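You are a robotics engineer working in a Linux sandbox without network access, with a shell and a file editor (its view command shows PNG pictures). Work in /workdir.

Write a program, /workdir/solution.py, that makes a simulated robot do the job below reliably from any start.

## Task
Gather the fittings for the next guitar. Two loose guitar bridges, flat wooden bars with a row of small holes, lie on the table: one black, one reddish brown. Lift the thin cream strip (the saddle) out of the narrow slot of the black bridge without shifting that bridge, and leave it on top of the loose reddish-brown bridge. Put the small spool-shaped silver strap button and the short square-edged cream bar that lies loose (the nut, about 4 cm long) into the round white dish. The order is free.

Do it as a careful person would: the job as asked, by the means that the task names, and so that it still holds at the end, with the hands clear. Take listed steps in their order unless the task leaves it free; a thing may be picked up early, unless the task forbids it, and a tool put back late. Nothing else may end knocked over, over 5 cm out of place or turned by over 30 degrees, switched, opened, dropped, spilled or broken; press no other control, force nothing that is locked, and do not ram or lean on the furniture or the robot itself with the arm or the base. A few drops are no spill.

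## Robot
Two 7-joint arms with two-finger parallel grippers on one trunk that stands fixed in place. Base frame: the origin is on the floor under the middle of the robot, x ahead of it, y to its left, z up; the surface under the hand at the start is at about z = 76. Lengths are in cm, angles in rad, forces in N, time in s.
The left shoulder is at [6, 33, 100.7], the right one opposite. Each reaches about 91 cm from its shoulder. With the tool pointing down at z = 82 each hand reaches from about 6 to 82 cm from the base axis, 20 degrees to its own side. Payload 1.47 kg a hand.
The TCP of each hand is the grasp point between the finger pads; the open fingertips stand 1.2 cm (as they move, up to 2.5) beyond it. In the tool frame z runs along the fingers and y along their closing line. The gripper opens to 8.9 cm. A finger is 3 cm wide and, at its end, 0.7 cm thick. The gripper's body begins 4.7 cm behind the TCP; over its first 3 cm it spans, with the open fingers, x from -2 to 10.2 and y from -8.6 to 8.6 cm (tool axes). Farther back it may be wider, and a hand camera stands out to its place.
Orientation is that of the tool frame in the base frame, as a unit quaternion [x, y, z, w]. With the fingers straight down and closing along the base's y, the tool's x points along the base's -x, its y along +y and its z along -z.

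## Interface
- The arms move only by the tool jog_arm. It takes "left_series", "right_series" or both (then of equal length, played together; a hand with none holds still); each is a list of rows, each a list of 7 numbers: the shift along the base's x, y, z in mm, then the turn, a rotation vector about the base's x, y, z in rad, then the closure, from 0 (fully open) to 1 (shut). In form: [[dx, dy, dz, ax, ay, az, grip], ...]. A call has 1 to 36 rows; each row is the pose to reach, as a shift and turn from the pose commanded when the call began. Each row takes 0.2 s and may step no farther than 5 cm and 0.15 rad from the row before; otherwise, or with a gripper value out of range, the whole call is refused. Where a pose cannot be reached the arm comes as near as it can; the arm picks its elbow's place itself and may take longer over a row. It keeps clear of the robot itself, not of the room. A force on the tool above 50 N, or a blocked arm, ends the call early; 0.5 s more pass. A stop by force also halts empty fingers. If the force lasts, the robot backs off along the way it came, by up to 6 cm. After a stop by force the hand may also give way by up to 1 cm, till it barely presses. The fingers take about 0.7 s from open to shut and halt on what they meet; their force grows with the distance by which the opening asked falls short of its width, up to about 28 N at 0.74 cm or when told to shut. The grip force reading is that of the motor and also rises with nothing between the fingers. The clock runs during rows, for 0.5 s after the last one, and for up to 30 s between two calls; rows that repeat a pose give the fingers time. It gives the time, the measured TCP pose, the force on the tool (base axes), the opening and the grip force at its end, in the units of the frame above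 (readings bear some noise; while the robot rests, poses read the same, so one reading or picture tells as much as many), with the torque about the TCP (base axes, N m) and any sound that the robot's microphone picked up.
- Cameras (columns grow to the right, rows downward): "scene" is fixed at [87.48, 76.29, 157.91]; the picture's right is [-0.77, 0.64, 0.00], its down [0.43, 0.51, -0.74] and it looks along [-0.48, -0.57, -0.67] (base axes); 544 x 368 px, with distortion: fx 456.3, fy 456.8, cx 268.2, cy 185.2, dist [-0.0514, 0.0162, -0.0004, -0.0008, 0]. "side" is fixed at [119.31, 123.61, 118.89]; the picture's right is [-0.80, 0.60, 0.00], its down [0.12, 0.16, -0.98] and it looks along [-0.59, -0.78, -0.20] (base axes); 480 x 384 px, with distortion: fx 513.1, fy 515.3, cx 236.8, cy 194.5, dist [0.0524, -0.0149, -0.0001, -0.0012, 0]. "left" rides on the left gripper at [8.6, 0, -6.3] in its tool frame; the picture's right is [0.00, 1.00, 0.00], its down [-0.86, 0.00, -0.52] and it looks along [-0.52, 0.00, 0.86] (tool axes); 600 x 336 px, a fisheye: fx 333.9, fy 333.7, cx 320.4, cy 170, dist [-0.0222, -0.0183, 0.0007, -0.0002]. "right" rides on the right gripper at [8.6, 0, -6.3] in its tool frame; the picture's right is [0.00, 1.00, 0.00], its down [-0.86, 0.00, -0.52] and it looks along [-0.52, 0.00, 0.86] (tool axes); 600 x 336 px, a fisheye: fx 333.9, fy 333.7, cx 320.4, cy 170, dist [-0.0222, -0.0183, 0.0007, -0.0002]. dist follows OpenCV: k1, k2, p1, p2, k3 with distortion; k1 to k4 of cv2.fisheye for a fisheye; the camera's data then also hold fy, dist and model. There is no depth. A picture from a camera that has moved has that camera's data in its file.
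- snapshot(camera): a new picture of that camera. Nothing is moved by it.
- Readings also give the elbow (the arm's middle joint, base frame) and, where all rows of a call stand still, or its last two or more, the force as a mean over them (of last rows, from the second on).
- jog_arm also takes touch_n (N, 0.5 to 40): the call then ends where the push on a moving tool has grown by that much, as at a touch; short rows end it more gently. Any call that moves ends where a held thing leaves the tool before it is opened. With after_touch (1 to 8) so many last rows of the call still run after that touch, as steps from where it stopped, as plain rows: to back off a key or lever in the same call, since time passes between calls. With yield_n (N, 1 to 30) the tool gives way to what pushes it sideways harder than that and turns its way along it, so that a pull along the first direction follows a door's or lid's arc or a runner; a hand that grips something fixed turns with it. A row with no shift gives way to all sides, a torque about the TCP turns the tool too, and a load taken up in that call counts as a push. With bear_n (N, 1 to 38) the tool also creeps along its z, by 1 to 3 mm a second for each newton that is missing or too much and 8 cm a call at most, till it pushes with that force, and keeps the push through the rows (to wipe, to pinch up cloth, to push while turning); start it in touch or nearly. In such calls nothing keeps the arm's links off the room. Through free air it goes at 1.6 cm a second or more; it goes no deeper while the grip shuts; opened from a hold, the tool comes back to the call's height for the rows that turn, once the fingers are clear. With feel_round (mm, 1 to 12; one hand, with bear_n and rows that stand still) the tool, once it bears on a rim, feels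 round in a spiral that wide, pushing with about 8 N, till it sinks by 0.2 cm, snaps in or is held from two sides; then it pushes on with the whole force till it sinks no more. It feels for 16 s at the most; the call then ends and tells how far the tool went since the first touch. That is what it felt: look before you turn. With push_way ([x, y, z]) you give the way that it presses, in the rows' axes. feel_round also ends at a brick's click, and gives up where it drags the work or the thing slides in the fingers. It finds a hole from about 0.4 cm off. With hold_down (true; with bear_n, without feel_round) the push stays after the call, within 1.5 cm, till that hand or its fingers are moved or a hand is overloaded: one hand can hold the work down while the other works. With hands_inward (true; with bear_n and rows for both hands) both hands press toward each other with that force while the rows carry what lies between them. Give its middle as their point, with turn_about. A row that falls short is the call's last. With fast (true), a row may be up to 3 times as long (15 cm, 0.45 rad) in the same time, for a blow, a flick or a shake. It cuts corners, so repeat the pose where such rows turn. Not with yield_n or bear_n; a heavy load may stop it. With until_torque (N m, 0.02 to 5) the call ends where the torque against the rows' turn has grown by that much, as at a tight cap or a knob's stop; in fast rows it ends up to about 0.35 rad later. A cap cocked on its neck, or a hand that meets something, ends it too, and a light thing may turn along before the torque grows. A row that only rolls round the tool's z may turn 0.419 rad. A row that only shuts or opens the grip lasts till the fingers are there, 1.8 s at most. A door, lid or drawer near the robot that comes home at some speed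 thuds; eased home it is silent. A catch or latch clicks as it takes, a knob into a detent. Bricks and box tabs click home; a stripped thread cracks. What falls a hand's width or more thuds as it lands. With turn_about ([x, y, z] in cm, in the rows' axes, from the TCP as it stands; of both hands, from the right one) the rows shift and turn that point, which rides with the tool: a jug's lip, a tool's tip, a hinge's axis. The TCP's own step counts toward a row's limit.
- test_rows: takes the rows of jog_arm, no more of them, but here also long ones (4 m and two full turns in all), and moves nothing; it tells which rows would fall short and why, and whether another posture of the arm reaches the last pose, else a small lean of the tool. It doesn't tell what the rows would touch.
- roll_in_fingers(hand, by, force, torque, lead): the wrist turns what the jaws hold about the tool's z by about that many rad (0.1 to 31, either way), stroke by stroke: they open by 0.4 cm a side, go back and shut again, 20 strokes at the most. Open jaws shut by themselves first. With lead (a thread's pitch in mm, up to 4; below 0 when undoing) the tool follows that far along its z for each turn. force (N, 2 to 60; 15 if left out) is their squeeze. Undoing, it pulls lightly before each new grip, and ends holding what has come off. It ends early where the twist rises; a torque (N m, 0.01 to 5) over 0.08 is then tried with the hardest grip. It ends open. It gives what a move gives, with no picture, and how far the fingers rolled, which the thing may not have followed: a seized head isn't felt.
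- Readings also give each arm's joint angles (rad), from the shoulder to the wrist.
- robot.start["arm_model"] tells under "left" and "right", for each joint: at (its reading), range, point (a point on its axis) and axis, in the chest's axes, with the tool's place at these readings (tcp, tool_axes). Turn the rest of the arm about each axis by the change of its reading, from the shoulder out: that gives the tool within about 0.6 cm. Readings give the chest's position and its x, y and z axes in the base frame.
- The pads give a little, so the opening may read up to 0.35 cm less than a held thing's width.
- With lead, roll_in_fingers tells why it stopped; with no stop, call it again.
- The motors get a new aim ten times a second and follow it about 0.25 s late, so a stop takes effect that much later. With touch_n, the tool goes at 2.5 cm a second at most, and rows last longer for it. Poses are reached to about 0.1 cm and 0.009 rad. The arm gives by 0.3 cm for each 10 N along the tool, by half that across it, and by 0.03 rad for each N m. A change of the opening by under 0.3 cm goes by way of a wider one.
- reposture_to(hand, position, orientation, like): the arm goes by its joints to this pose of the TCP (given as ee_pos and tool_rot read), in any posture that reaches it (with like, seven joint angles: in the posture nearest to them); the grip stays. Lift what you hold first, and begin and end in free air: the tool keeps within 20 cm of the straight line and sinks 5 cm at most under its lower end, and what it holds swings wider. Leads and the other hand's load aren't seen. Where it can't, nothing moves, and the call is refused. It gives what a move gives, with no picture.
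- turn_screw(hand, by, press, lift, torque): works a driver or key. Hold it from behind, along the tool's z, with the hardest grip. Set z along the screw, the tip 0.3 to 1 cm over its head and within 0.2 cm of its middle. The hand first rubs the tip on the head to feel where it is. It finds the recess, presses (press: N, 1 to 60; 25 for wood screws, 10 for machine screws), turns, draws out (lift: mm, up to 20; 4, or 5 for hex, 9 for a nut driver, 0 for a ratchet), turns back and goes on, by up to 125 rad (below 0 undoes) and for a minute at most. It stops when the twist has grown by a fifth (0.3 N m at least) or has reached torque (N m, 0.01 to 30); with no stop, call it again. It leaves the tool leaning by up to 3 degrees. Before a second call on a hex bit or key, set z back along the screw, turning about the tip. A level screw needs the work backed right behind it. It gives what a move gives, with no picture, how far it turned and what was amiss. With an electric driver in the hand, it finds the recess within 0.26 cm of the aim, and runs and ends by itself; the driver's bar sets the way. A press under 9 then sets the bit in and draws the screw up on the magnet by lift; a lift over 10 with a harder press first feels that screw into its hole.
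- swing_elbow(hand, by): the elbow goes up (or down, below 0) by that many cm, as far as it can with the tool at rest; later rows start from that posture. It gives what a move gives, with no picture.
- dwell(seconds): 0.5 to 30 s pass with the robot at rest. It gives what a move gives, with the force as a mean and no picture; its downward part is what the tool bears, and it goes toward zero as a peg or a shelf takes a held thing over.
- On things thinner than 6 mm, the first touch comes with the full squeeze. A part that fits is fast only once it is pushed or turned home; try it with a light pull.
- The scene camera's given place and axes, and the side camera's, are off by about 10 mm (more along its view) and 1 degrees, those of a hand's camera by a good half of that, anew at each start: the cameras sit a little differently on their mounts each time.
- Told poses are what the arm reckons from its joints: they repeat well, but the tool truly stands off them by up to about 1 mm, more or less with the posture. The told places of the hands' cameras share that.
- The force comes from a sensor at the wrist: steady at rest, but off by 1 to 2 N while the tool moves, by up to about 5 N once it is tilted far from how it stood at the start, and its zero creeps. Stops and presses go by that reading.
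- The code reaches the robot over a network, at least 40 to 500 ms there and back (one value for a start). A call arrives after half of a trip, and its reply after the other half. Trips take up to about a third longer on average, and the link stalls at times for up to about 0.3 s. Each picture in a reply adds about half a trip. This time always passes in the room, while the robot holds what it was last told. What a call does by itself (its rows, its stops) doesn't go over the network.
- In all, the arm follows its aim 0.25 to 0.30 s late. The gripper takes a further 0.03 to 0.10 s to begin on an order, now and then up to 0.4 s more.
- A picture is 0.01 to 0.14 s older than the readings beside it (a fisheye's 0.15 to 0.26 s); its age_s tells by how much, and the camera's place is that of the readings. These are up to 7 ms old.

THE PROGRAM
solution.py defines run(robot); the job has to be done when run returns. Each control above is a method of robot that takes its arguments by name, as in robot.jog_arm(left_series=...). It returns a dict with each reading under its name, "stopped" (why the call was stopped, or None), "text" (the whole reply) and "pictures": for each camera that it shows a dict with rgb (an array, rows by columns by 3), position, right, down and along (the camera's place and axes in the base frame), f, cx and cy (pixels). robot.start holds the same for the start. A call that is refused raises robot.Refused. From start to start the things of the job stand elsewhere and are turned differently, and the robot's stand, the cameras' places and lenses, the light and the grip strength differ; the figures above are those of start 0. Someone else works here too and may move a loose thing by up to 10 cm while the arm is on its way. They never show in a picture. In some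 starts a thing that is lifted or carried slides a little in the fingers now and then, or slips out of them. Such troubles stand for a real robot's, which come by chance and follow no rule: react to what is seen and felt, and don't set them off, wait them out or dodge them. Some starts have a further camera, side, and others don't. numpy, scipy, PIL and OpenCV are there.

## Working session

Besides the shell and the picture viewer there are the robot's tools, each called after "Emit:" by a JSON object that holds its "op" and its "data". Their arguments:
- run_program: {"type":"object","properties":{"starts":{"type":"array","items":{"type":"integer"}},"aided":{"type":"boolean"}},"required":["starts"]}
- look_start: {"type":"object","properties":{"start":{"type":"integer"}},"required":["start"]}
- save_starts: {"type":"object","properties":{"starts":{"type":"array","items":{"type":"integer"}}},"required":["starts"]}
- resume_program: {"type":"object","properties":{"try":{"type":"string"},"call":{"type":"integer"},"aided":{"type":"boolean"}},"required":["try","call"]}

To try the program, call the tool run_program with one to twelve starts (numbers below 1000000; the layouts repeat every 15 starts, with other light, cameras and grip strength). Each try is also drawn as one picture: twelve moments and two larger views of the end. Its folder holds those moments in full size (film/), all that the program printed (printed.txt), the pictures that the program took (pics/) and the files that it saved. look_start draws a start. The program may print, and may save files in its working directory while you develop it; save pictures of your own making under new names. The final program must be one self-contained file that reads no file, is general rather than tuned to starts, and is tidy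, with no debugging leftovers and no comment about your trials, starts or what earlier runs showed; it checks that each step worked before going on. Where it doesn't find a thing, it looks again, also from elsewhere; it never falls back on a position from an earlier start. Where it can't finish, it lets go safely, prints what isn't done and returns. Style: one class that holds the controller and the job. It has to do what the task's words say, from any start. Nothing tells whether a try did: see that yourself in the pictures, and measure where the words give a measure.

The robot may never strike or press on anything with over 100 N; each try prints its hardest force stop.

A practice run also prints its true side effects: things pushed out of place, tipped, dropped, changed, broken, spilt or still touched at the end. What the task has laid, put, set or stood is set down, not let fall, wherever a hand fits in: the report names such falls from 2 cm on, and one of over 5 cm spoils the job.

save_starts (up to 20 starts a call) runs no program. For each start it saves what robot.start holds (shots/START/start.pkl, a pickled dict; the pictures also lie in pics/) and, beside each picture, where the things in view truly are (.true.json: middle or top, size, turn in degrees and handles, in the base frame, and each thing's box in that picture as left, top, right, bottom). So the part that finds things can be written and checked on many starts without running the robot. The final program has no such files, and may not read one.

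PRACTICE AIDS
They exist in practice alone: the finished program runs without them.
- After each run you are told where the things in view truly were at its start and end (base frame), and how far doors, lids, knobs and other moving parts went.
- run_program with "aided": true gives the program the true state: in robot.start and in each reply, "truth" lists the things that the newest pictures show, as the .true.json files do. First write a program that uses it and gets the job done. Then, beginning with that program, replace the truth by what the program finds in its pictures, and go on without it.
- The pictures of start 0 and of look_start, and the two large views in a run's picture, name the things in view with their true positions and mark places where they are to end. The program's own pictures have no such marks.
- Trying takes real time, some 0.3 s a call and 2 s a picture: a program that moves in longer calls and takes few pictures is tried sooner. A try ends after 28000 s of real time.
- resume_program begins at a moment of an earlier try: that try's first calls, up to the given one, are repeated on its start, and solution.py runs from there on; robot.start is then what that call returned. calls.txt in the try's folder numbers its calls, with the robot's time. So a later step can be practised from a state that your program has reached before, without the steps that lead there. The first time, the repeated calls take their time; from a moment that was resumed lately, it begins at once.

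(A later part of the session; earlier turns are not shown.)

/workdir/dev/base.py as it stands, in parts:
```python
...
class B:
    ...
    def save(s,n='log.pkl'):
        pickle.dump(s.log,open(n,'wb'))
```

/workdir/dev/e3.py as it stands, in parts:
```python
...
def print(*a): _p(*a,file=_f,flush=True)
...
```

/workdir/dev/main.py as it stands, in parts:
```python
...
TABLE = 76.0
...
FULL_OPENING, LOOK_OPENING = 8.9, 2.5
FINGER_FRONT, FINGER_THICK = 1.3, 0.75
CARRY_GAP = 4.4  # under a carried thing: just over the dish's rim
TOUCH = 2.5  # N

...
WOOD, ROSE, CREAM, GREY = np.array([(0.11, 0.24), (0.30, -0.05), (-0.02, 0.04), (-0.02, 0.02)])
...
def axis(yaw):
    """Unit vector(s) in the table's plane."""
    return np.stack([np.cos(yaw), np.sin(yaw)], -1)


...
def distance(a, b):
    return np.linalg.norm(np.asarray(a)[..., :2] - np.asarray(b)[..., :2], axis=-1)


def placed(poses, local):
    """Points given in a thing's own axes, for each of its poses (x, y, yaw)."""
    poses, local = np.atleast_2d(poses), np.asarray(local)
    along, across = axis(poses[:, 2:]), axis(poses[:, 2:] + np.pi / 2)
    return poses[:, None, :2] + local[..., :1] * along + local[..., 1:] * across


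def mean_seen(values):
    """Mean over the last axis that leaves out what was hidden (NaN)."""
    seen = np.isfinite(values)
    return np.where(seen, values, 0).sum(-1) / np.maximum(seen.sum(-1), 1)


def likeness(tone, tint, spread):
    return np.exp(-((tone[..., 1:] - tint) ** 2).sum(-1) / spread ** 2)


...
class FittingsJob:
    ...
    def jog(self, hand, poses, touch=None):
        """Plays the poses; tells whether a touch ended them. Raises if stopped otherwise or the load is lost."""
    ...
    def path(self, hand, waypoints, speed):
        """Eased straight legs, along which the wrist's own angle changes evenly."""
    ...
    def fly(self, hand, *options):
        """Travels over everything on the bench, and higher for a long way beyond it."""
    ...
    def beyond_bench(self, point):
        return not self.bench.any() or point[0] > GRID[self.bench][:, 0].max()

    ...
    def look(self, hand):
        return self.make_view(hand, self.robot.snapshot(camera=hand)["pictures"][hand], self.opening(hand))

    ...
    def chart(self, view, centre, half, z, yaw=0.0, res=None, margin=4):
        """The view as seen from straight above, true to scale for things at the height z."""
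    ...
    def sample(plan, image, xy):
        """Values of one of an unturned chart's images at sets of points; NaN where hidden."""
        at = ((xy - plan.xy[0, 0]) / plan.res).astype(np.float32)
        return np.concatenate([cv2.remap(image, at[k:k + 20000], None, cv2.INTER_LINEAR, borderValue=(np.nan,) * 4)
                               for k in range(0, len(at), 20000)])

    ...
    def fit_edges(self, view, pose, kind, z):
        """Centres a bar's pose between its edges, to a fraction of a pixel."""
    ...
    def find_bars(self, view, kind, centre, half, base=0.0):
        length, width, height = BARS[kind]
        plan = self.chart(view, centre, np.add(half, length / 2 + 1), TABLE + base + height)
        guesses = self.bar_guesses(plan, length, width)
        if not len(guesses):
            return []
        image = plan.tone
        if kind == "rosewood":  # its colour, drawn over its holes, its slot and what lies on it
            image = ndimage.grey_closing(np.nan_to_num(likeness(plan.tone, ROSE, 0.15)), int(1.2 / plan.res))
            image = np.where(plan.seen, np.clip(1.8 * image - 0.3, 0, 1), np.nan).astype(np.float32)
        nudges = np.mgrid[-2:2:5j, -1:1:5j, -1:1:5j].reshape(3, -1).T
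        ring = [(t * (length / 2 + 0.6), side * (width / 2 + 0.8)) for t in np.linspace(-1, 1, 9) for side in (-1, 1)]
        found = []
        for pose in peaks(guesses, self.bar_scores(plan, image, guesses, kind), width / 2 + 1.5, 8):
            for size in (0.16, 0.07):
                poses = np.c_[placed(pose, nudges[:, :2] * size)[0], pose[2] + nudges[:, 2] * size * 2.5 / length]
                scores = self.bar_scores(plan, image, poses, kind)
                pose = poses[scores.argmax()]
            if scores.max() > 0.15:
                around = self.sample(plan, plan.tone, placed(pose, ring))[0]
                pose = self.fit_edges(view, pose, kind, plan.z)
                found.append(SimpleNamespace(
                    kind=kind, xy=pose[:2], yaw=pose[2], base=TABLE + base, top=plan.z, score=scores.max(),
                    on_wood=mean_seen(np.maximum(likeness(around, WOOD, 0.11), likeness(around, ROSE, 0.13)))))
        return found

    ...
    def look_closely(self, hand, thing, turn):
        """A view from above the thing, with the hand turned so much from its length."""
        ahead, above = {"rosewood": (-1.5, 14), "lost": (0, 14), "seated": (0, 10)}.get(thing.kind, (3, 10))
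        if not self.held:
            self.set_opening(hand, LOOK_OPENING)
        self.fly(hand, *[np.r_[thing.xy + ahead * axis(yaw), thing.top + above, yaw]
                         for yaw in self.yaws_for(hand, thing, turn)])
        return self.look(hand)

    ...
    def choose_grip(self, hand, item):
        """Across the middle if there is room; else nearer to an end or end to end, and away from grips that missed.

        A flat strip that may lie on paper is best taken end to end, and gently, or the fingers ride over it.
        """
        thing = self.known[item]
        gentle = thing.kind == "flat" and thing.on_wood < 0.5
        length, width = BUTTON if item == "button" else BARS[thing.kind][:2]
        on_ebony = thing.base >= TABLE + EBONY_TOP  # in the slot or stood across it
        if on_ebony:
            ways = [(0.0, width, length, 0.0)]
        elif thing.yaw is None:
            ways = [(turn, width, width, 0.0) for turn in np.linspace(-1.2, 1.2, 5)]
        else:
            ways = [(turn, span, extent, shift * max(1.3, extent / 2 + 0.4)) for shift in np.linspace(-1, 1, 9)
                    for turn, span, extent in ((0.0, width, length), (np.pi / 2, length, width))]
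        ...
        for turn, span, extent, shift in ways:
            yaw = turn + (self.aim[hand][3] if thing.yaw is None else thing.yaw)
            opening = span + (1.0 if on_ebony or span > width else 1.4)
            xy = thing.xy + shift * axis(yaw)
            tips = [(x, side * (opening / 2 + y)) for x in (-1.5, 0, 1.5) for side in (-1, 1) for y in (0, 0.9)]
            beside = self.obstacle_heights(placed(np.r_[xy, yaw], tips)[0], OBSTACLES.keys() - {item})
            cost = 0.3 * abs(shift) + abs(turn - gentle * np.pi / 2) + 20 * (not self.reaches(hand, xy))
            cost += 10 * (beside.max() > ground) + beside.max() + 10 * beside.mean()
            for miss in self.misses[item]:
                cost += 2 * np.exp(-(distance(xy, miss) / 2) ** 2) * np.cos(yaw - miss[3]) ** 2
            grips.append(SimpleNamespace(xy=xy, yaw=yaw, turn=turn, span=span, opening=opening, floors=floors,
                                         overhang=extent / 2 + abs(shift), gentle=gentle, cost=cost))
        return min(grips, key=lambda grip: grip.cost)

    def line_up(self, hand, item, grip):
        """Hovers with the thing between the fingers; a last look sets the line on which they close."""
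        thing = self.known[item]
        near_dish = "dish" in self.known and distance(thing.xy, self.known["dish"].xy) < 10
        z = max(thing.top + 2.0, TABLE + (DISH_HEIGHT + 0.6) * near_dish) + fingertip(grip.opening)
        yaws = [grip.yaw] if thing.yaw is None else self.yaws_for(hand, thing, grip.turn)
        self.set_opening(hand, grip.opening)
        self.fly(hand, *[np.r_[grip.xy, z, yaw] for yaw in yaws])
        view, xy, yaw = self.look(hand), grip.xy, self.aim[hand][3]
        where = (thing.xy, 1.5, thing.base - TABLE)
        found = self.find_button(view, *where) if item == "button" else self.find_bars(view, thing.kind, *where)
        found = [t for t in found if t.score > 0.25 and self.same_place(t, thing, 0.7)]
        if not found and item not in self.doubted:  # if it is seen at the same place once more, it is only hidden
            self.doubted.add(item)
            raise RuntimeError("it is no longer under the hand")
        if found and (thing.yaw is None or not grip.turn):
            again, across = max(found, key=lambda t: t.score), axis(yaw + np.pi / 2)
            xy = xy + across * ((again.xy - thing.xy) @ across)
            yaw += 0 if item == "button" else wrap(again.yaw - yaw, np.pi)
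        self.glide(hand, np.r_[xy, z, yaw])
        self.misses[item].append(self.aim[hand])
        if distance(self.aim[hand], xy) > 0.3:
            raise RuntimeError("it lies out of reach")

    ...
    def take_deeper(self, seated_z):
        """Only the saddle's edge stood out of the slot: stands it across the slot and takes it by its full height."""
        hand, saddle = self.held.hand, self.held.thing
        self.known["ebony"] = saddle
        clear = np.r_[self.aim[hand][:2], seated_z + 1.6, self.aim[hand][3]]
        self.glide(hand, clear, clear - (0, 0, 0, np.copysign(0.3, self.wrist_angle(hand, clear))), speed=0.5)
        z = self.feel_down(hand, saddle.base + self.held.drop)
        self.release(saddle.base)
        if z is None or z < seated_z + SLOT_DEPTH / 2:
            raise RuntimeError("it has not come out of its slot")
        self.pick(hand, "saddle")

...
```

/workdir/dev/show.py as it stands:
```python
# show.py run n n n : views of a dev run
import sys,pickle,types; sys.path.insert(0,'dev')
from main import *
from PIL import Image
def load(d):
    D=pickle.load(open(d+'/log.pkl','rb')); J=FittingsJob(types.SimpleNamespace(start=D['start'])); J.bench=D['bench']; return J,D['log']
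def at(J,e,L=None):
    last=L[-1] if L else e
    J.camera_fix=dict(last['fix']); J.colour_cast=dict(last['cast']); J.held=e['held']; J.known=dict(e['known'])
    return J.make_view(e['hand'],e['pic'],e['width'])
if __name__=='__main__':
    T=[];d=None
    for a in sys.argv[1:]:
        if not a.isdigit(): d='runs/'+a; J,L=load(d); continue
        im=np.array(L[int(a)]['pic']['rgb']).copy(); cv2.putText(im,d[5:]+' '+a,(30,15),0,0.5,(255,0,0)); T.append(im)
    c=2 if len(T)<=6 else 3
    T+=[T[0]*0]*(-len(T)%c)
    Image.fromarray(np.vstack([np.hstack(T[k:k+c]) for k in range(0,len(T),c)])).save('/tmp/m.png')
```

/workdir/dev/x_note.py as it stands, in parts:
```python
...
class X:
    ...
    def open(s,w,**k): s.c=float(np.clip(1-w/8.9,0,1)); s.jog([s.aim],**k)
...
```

```bash
cd /workdir && cp dev/main.py solution.py; awk '/FORCED/{f=1} f' runs/034_start32/dev.txt | grep -E "GRIP|JOGFAIL|TRUTH|look|touch|find saddle|HELD" | cut -c1-260 | head -32; for s in 30 31 33 34 35 36 37; do echo "== $s $(grep -E 'FORCED|GRIP' runs/034_start$s/dev.txt | tail -n +2 | cut -c1-100 | tr '\n' ';')"; done
```

```text
  66.5    TRUTH bone saddle [69.2, 20.3, 77.1] -33.0 -> [68.8, 20.2, 77.3] 2.0 90
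  66.5 look 7 look left [41.05  8.09 90.55 -3.37] q [ 0.63 -0.06 -0.01  0.39] w 2.48
  70.7 look 8 look left [68.53 19.25 90.5  -2.97] q [ 0.35  0.66 -0.2   0.31] w 2.48
         find saddle 8 flat 0.79 [68.81 20.37] err(+0.01,+0.17,0.8) | upright 0.57 [73.22 29.06] err(+4.72,+8.70,-86.0)
  81.8 look 9 look left [71.8  20.51 86.8  -6.23] q [-0.04  0.84  0.37 -2.77] w 2.48
         find saddle 9 flat 0.73 [69.07 20.23] err(+0.27,+0.02,0.6)
GRIP flat gentle True turn 1.6 shift 0.3 | z 77.3 tilt 90 err 0.27
  88.6 JOGFAIL RuntimeError('stopped in row 24 (left hand): the force on the tool passed its limit at 50 N (the readings are from after the stop); the commanded pose is now the measured one') ['pick', 'line_up', 'fly', 'travel', 'jog'] [69.06 20.56 80.28 -4.67
  95.9 look 10 look left [41.01  8.08 90.55 -3.37] q [ 0.44 -0.06  0.17  0.37] w 2.52
 107.3 look 11 look left [72.07 20.37 86.8  -6.24] q [ 0.05  0.84  0.24 -2.81] w 2.52
         find saddle 11 flat 0.75 [69.09 20.19] err(+0.29,-0.02,0.6)
GRIP flat gentle True turn 1.6 shift 0.3 | z 77.3 tilt 90 err 0.29
 114.3 JOGFAIL RuntimeError('stopped in row 24 (left hand): the force on the tool passed its limit at 50 N (the readings are from after the stop); the commanded pose is now the measured one') ['pick', 'line_up', 'fly', 'travel', 'jog'] [69.07 20.52 80.28 -4.67
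 121.5 look 12 look left [41.16  8.11 90.55 -3.37] q [ 0.52 -0.05  0.09  0.36] w 2.48
 133.1 look 13 look left [72.08 20.33 86.8  -6.24] q [ 0.08  0.83  0.18 -2.83] w 2.48
         find saddle 13 flat 0.74 [69.13 20.24] err(+0.33,+0.03,0.7)
GRIP flat gentle True turn 1.6 shift 0.3 | z 77.3 tilt 90 err 0.33
 139.8 JOGFAIL RuntimeError('stopped in row 24 (left hand): the force on the tool passed its limit at 50 N (the readings are from after the stop); the commanded pose is now the measured one') ['pick', 'line_up', 'fly', 'travel', 'jog'] [69.12 20.56 80.28 -4.66
 147.1 look 14 look left [41.02  8.1  90.55 -3.37] q [ 0.61 -0.06 -0.    0.36] w 2.52
 158.5 look 15 look left [72.13 20.38 86.8  -6.24] q [ 0.13  0.83  0.1  -2.85] w 2.52
         find saddle 15 flat 0.76 [69.19 20.2 ] err(+0.39,-0.01,0.6)
GRIP flat gentle True turn 1.6 shift 0.3 | z 77.3 tilt 90 err 0.39
 165.4 JOGFAIL RuntimeError('the left hand fell short of its pose') ['pick', 'line_up', 'fly', 'travel', 'jog'] [69.18 20.53 80.28 -4.67] [69.38 20.46 82.03 -4.66] [0.34, 0.726, -0.188, 1.459, 0.143, 0.916, -1.398]
 166.4 JOGFAIL RuntimeError('stopped in row 2 (left hand): the force on the tool passed its limit at 50 N (the readings are from after the stop); the commanded pose is now the measured one') ['locate', 'look_closely', 'fly', 'travel', 'jog'] [41.07  8.07 90.55
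 173.5 look 16 look left [41.07  8.07 90.55 -3.37] q [ 0.78 -0.04 -0.14  0.43] w 2.52
 184.9 look 17 look left [72.19 20.34 86.8  -6.24] q [ 0.2   0.82 -0.04 -2.94] w 2.52
         find saddle 17 flat 0.74 [69.14 20.16] err(+0.24,-0.05,0.7) | upright 0.36 [75.74 18.96] err(+6.79,-1.48,-72.8)
GRIP flat gentle True turn 1.6 shift 0.3 | z 77.3 tilt 90 err 0.25
 191.8 JOGFAIL RuntimeError('stopped in row 24 (left hand): the force on the tool passed its limit at 50 N (the readings are from after the stop); the commanded pose is now the measured one') ['pick', 'line_up', 'fly', 'travel', 'jog'] [69.16 19.84 80.28 -4.67
 198.8 look 18 look left [41.26  7.98 90.55 -3.38] q [ 0.93 -0.04 -0.3   0.43] w 2.52
 210.4 look 19 look left [72.14 20.3  86.8  -6.24] q [ 0.27  0.81 -0.15 -2.98] w 2.52
         find saddle 19 flat 0.77 [68.91 20.2 ] err(+0.01,+0.00,0.7)
== 30 FORCED 2;GRIP upright gentle False turn 0.0 shift 4.0 | z 77.6 tilt 0 err 0.14;
== 31 FORCED 2;GRIP upright gentle False turn 0.0 shift 4.0 | z 77.6 tilt 0 err 0.18;
== 33 FORCED 2;GRIP upright gentle False turn 0.0 shift 3.0 | z 77.6 tilt 0 err 0.65;
== 34 FORCED 2;GRIP upright gentle False turn 0.0 shift 4.0 | z 77.6 tilt 0 err 0.37;
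== 35 FORCED 2;GRIP flat gentle True turn 1.6 shift 1.3 | z 77.3 tilt 90 err 0.14;GRIP flat gentle True turn 1.6 shift 1.3 | z 77.3 tilt 90 err 0.18;
== 36 FORCED 2;GRIP upright gentle False turn 0.0 shift 4.0 | z 77.6 tilt 0 err 0.34;
== 37 FORCED 2;GRIP upright gentle False turn 0.0 shift 4.0 | z 77.6 tilt 0 err 0.27;
```

View /workdir/runs/034_start32/film.png

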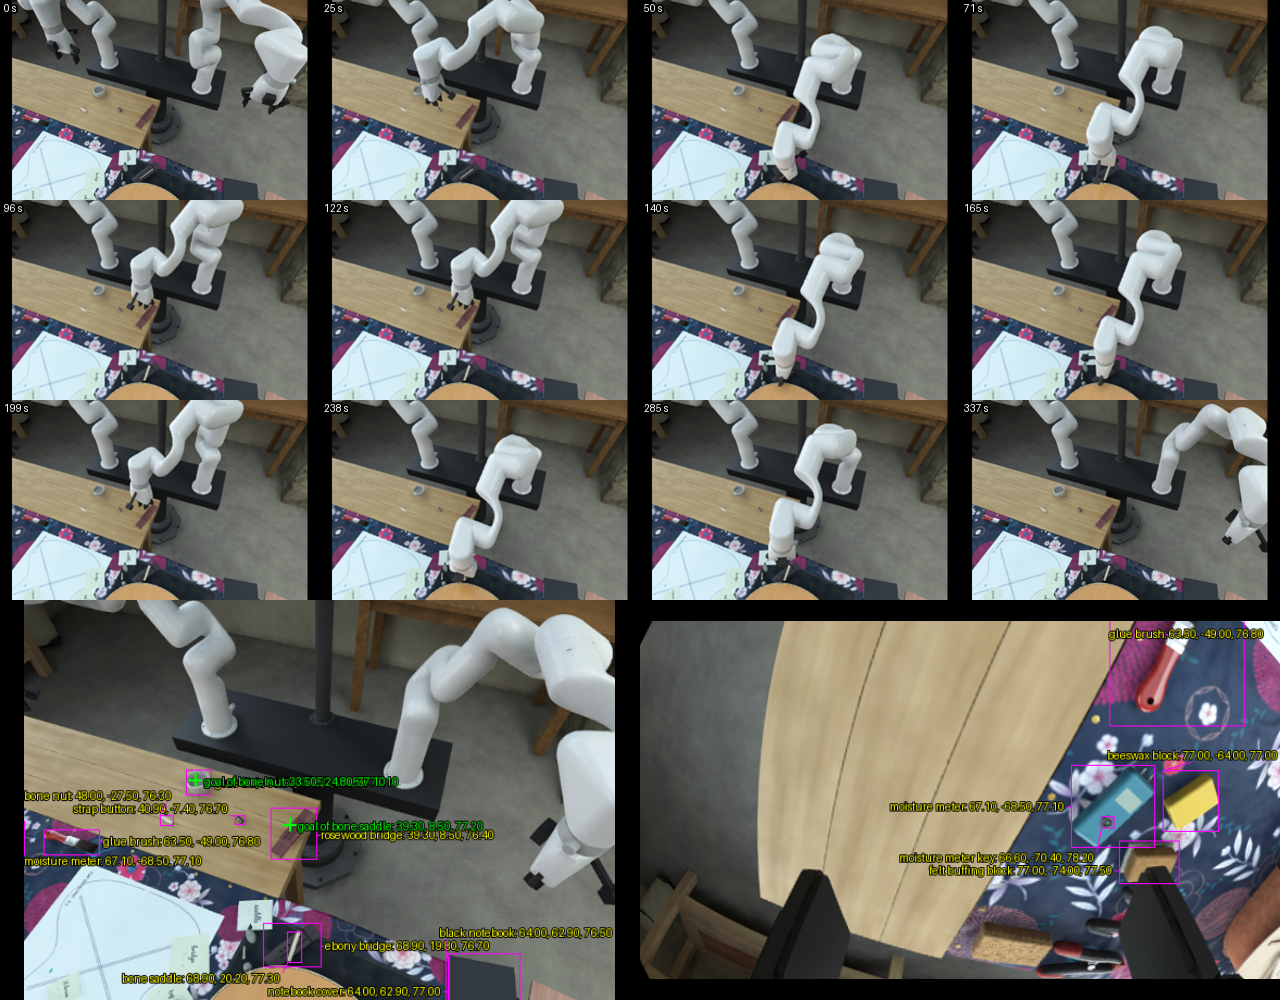

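```bash
cd /workdir && cat > dev/t20.py <<'E'
import sys; sys.path.insert(0,'dev')
from show import *
J,L=load('runs/034_start32')
T=[]
for n in (1,2,8):
    v=at(J,L[n],L); J.held=None; row=[]
    for z in (76,86.5):
        p=J.chart(v,(74,18),20,z,res=0.1); im=np.clip(p.rgb*1.3,0,255).astype(np.uint8).copy()
        for k in range(0,401,50): cv2.line(im,(k,0),(k,400),(0,255,0),1); cv2.line(im,(0,k),(400,k),(0,255,0),1)
        cv2.circle(im,(int((69.2-54)*10),int((20.3+2)*10)),4,(255,0,0),-1)
        im=im[::-1].copy(); cv2.putText(im,f'{n} z{z} x54..94 y-2..38',(5,15),0,0.5,(255,255,0)); row.append(im)
    T.append(np.vstack(row))
Image.fromarray(np.hstack(T)).save('/tmp/m.png')
E
python3 dev/t20.py
```

```text
(no output)
```

View /tmp/m.png

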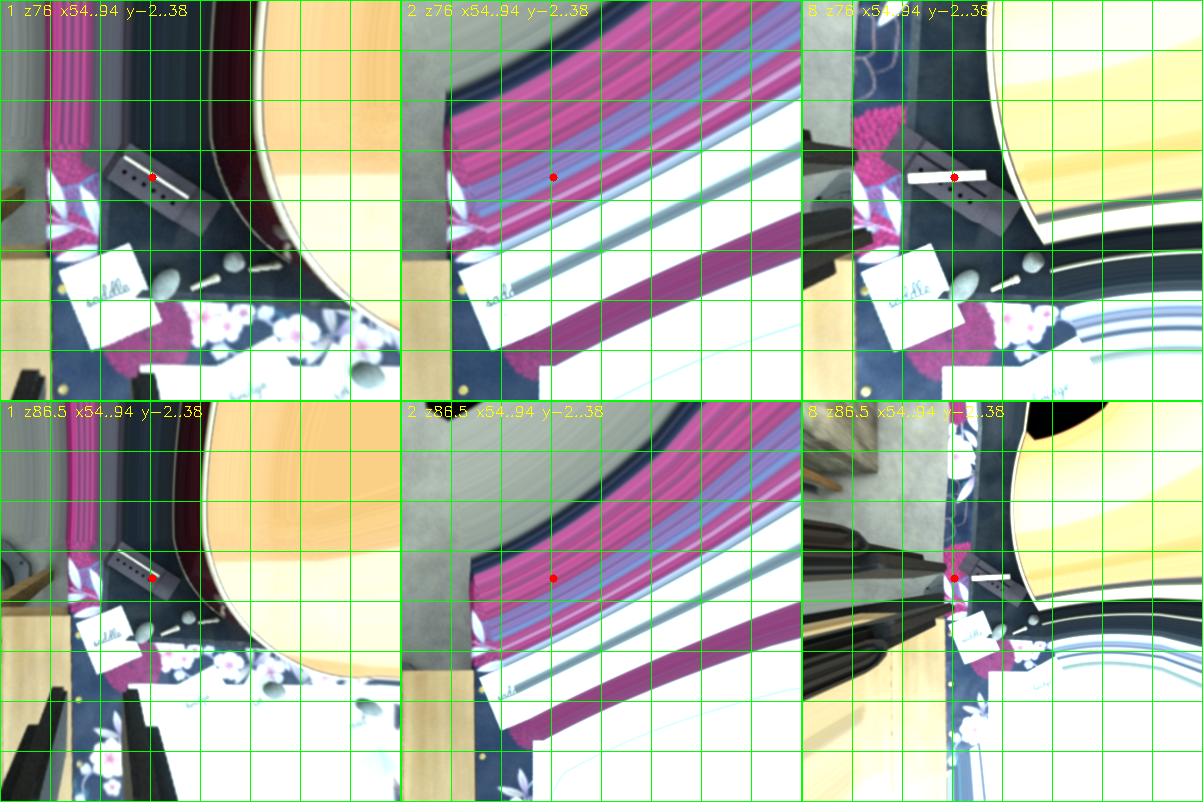

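```bash
cd /workdir && python3 - <<'E'
p='dev/main.py'; s=open(p).read()
def rep(a,b):
    global s
    assert s.count(a)==1,a
    s=s.replace(a,b)
rep('''                around = self.sample(plan, plan.tone, placed(pose, ring))[0]
                pose = self.fit_edges(view, pose, kind, plan.z)
                found.append(SimpleNamespace(
                    kind=kind, xy=pose[:2], yaw=pose[2], base=TABLE + base, top=plan.z, score=scores.max(),
                    on_wood=mean_seen(np.maximum(likeness(around, WOOD, 0.11), likeness(around, ROSE, 0.13)))))
''','''                around, inside = self.sample(plan, plan.tone, placed(pose, [ring, ring * (0.7, 0)]))
                pale = around[:, 0] > mean_seen(inside[:, 0]) - 0.4
                wood = np.maximum(likeness(around, WOOD, 0.11), likeness(around, ROSE, 0.13))
                pose = self.fit_edges(view, pose, kind, plan.z)
                found.append(SimpleNamespace(
                    kind=kind, xy=pose[:2], yaw=pose[2], base=TABLE + base, top=plan.z, score=scores.max(),
                    on_wood=mean_seen(wood), on_paper=mean_seen(pale * (1 - wood))))
''')
rep('''        ring = [(t * (length / 2 + 0.6), side * (width / 2 + 0.8)) for t in np.linspace(-1, 1, 9) for side in (-1, 1)]
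''','''        ring = np.mgrid[-1:1:9j, -1:1:2j].reshape(2, -1).T * (length / 2 + 0.6, width / 2 + 0.8)
''')
rep('''        gentle = thing.kind == "flat" and thing.on_wood < 0.5
''','''        gentle = thing.kind == "flat" and thing.on_paper > 0.5 > thing.on_wood
''')
rep('''        A flat strip that may lie on paper is best taken end to end, and gently, or the fingers ride over it.
''','''        A flat strip on paper is best taken end to end, and gently, or the fingers ride over it.
        Tall things stand behind the black bridge, so the gripper's body should reach out little farther than that.
''')
rep('''            for miss in self.misses[item]:
''','''            if "ebony" in self.known:
                outreach = xy[0] + abs(axis(yaw)) @ (BODY_FRONT, BODY_SIDE + opening / 2)
                cost += 10 * max(0, outreach - self.known["ebony"].xy[0] - 5.3)
            for miss in self.misses[item]:
''')
rep('''FINGER_FRONT, FINGER_THICK = 1.3, 0.75
''','''FINGER_FRONT, FINGER_THICK = 1.3, 0.75
BODY_FRONT, BODY_SIDE = 2.0, 4.2  # the gripper's body, from the TCP and from each finger pad
''')
rep('''.get(thing.kind, (3, 10))
        if not self.held:''','''.get(thing.kind, (3, 10))
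        if self.beyond_bench(thing.xy) and thing.kind != "seated":
            above = 14
        if not self.held:''')
rep('''        self.fly(hand, *[np.r_[grip.xy, z, yaw] for yaw in yaws])
        view, xy, yaw = self.look(hand), grip.xy, self.aim[hand][3]
''','''        high = max(z, (TABLE + 8.5) * self.beyond_bench(grip.xy))
        self.fly(hand, *[np.r_[grip.xy, high, yaw] for yaw in yaws])
        if high > z and self.jog(hand, self.aim[hand] - np.linspace(0, (0, 0, high - z, 0), 14)[1:], touch=2 * TOUCH):
            self.misses[item] += 3 * [self.aim[hand]]
            raise RuntimeError("something stands in the hand's way")
        view, xy, yaw = self.look(hand), grip.xy, self.aim[hand][3]
''')
rep('''np.copysign(0.3, self''','''np.copysign(0.25, self''')
open(p,'w').write(s)
E
awk 'length>120' dev/main.py
cat > dev/t21.py <<'E'
import sys,glob; sys.path.insert(0,'dev')
from show import *
for d in sorted(glob.glob('runs/027_*'))+['runs/034_start32','runs/034_start35','runs/030_start331509','runs/030_start106']+sorted(glob.glob('runs/013_*'))[:5]:
    J,L=load(d); out=[]
    for e in L:
        t=e['truth'].get('bone saddle')
        if e['tag'] in('look_closely',) and t and not e['held'] and t['tilt']>60 and distance(e['tcp'],t['centre'])<6:
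            v=at(J,e,L); F=[f for f in J.find_bars(v,'flat',np.array(t['centre'][:2]),3,0.5) if distance(f.xy,t['centre'])<1.5]
            if F: out.append('(%.0f,%.0f,%.1f) w%.1f p%.2f'%(*(np.array(t['centre'])-np.r_[e['known']['ebony'].xy,76]),F[0].on_wood,F[0].on_paper))
    print(d[5:],'; '.join(list(dict.fromkeys(out))[:7]))
E
python3 dev/t21.py
```

```text
027_start32 
027_start33 (-5,-9,0.4) w0.0 p0.78; (-5,-10,0.4) w0.0 p0.83; (-5,-10,0.4) w0.0 p0.77; (-7,-12,0.2) w0.0 p0.66; (-7,-12,0.2) w0.0 p0.72; (-6,-13,0.3) w0.0 p0.89; (-6,-13,0.3) w0.0 p0.83
027_start36 (-8,-13,0.2) w0.2 p0.40; (-8,-13,0.2) w0.2 p0.39; (-8,-13,0.2) w0.2 p0.45; (-9,-13,0.2) w0.2 p0.45; (-9,-13,0.2) w0.2 p0.44; (-9,-13,0.2) w0.3 p0.41; (-8,-12,0.2) w0.2 p0.57
027_start42 
027_start46 (-4,-10,0.4) w0.0 p0.67; (-4,-10,0.4) w0.0 p0.61; (-5,-10,0.4) w0.0 p0.83; (-5,-10,0.4) w0.0 p0.78; (-6,-13,0.3) w0.0 p0.83; (-6,-13,0.3) w0.0 p0.72
027_start47 
034_start32 
034_start35 
030_start331509 
030_start106 
013_start32 (-8,-13,0.2) w0.2 p0.40; (-8,-13,0.2) w0.2 p0.44; (-8,-13,0.2) w0.2 p0.45; (-7,-12,0.2) w0.1 p0.72; (-7,-11,0.3) w0.0 p0.55; (-7,-11,0.3) w0.0 p0.61; (-7,-11,0.3) w0.1 p0.56
013_start33 
013_start37 
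013_start40 (-15,-12,0.1) w0.8 p0.00; (-26,-13,1.0) w0.9 p0.00
013_start41 
```

```bash
cd /workdir; ls; ls dev; wc -l dev/main.py; cat dev/build.sh
```

```text
dev
dev_list.py
pics
runs
shots
solution.py
start0
base.py
build.sh
c1.py
c2.py
c3.py
c4.py
data.py
det.py
e1.py
e2.py
e3.py
fix.pkl
main.py
main_v1.py
main_v2.py
main_v3.py
main_v4.py
main_v5.py
mk.sh
mont.py
off.py
pics.py
show.py
sum.py
t1.py
t10.py
t11.py
t12.py
t13.py
t14.py
t15.py
t16.py
t17.py
t18.py
t19.py
t2.py
t20.py
t21.py
t3.py
t4.py
t5.py
t6.py
t7.py
t8.py
t9.py
vis.py
wrap.py
x_drop.py
x_flat.py
x_note.py
x_paper.py
x_regrip.py
x_relay.py
x_slide.py
x_slot.py
1124 dev/main.py
#!/bin/bash
cd /workdir
python3 - "$@" <<'P'
import sys
w=open('dev/wrap.py').read()
if len(sys.argv)>1: w=w.replace('#EXTRA',open(sys.argv[1]).read())
open('solution.py','w').write(open('dev/main.py').read()+w)
P
python3 -c "import ast;ast.parse(open('/workdir/solution.py').read())"
```

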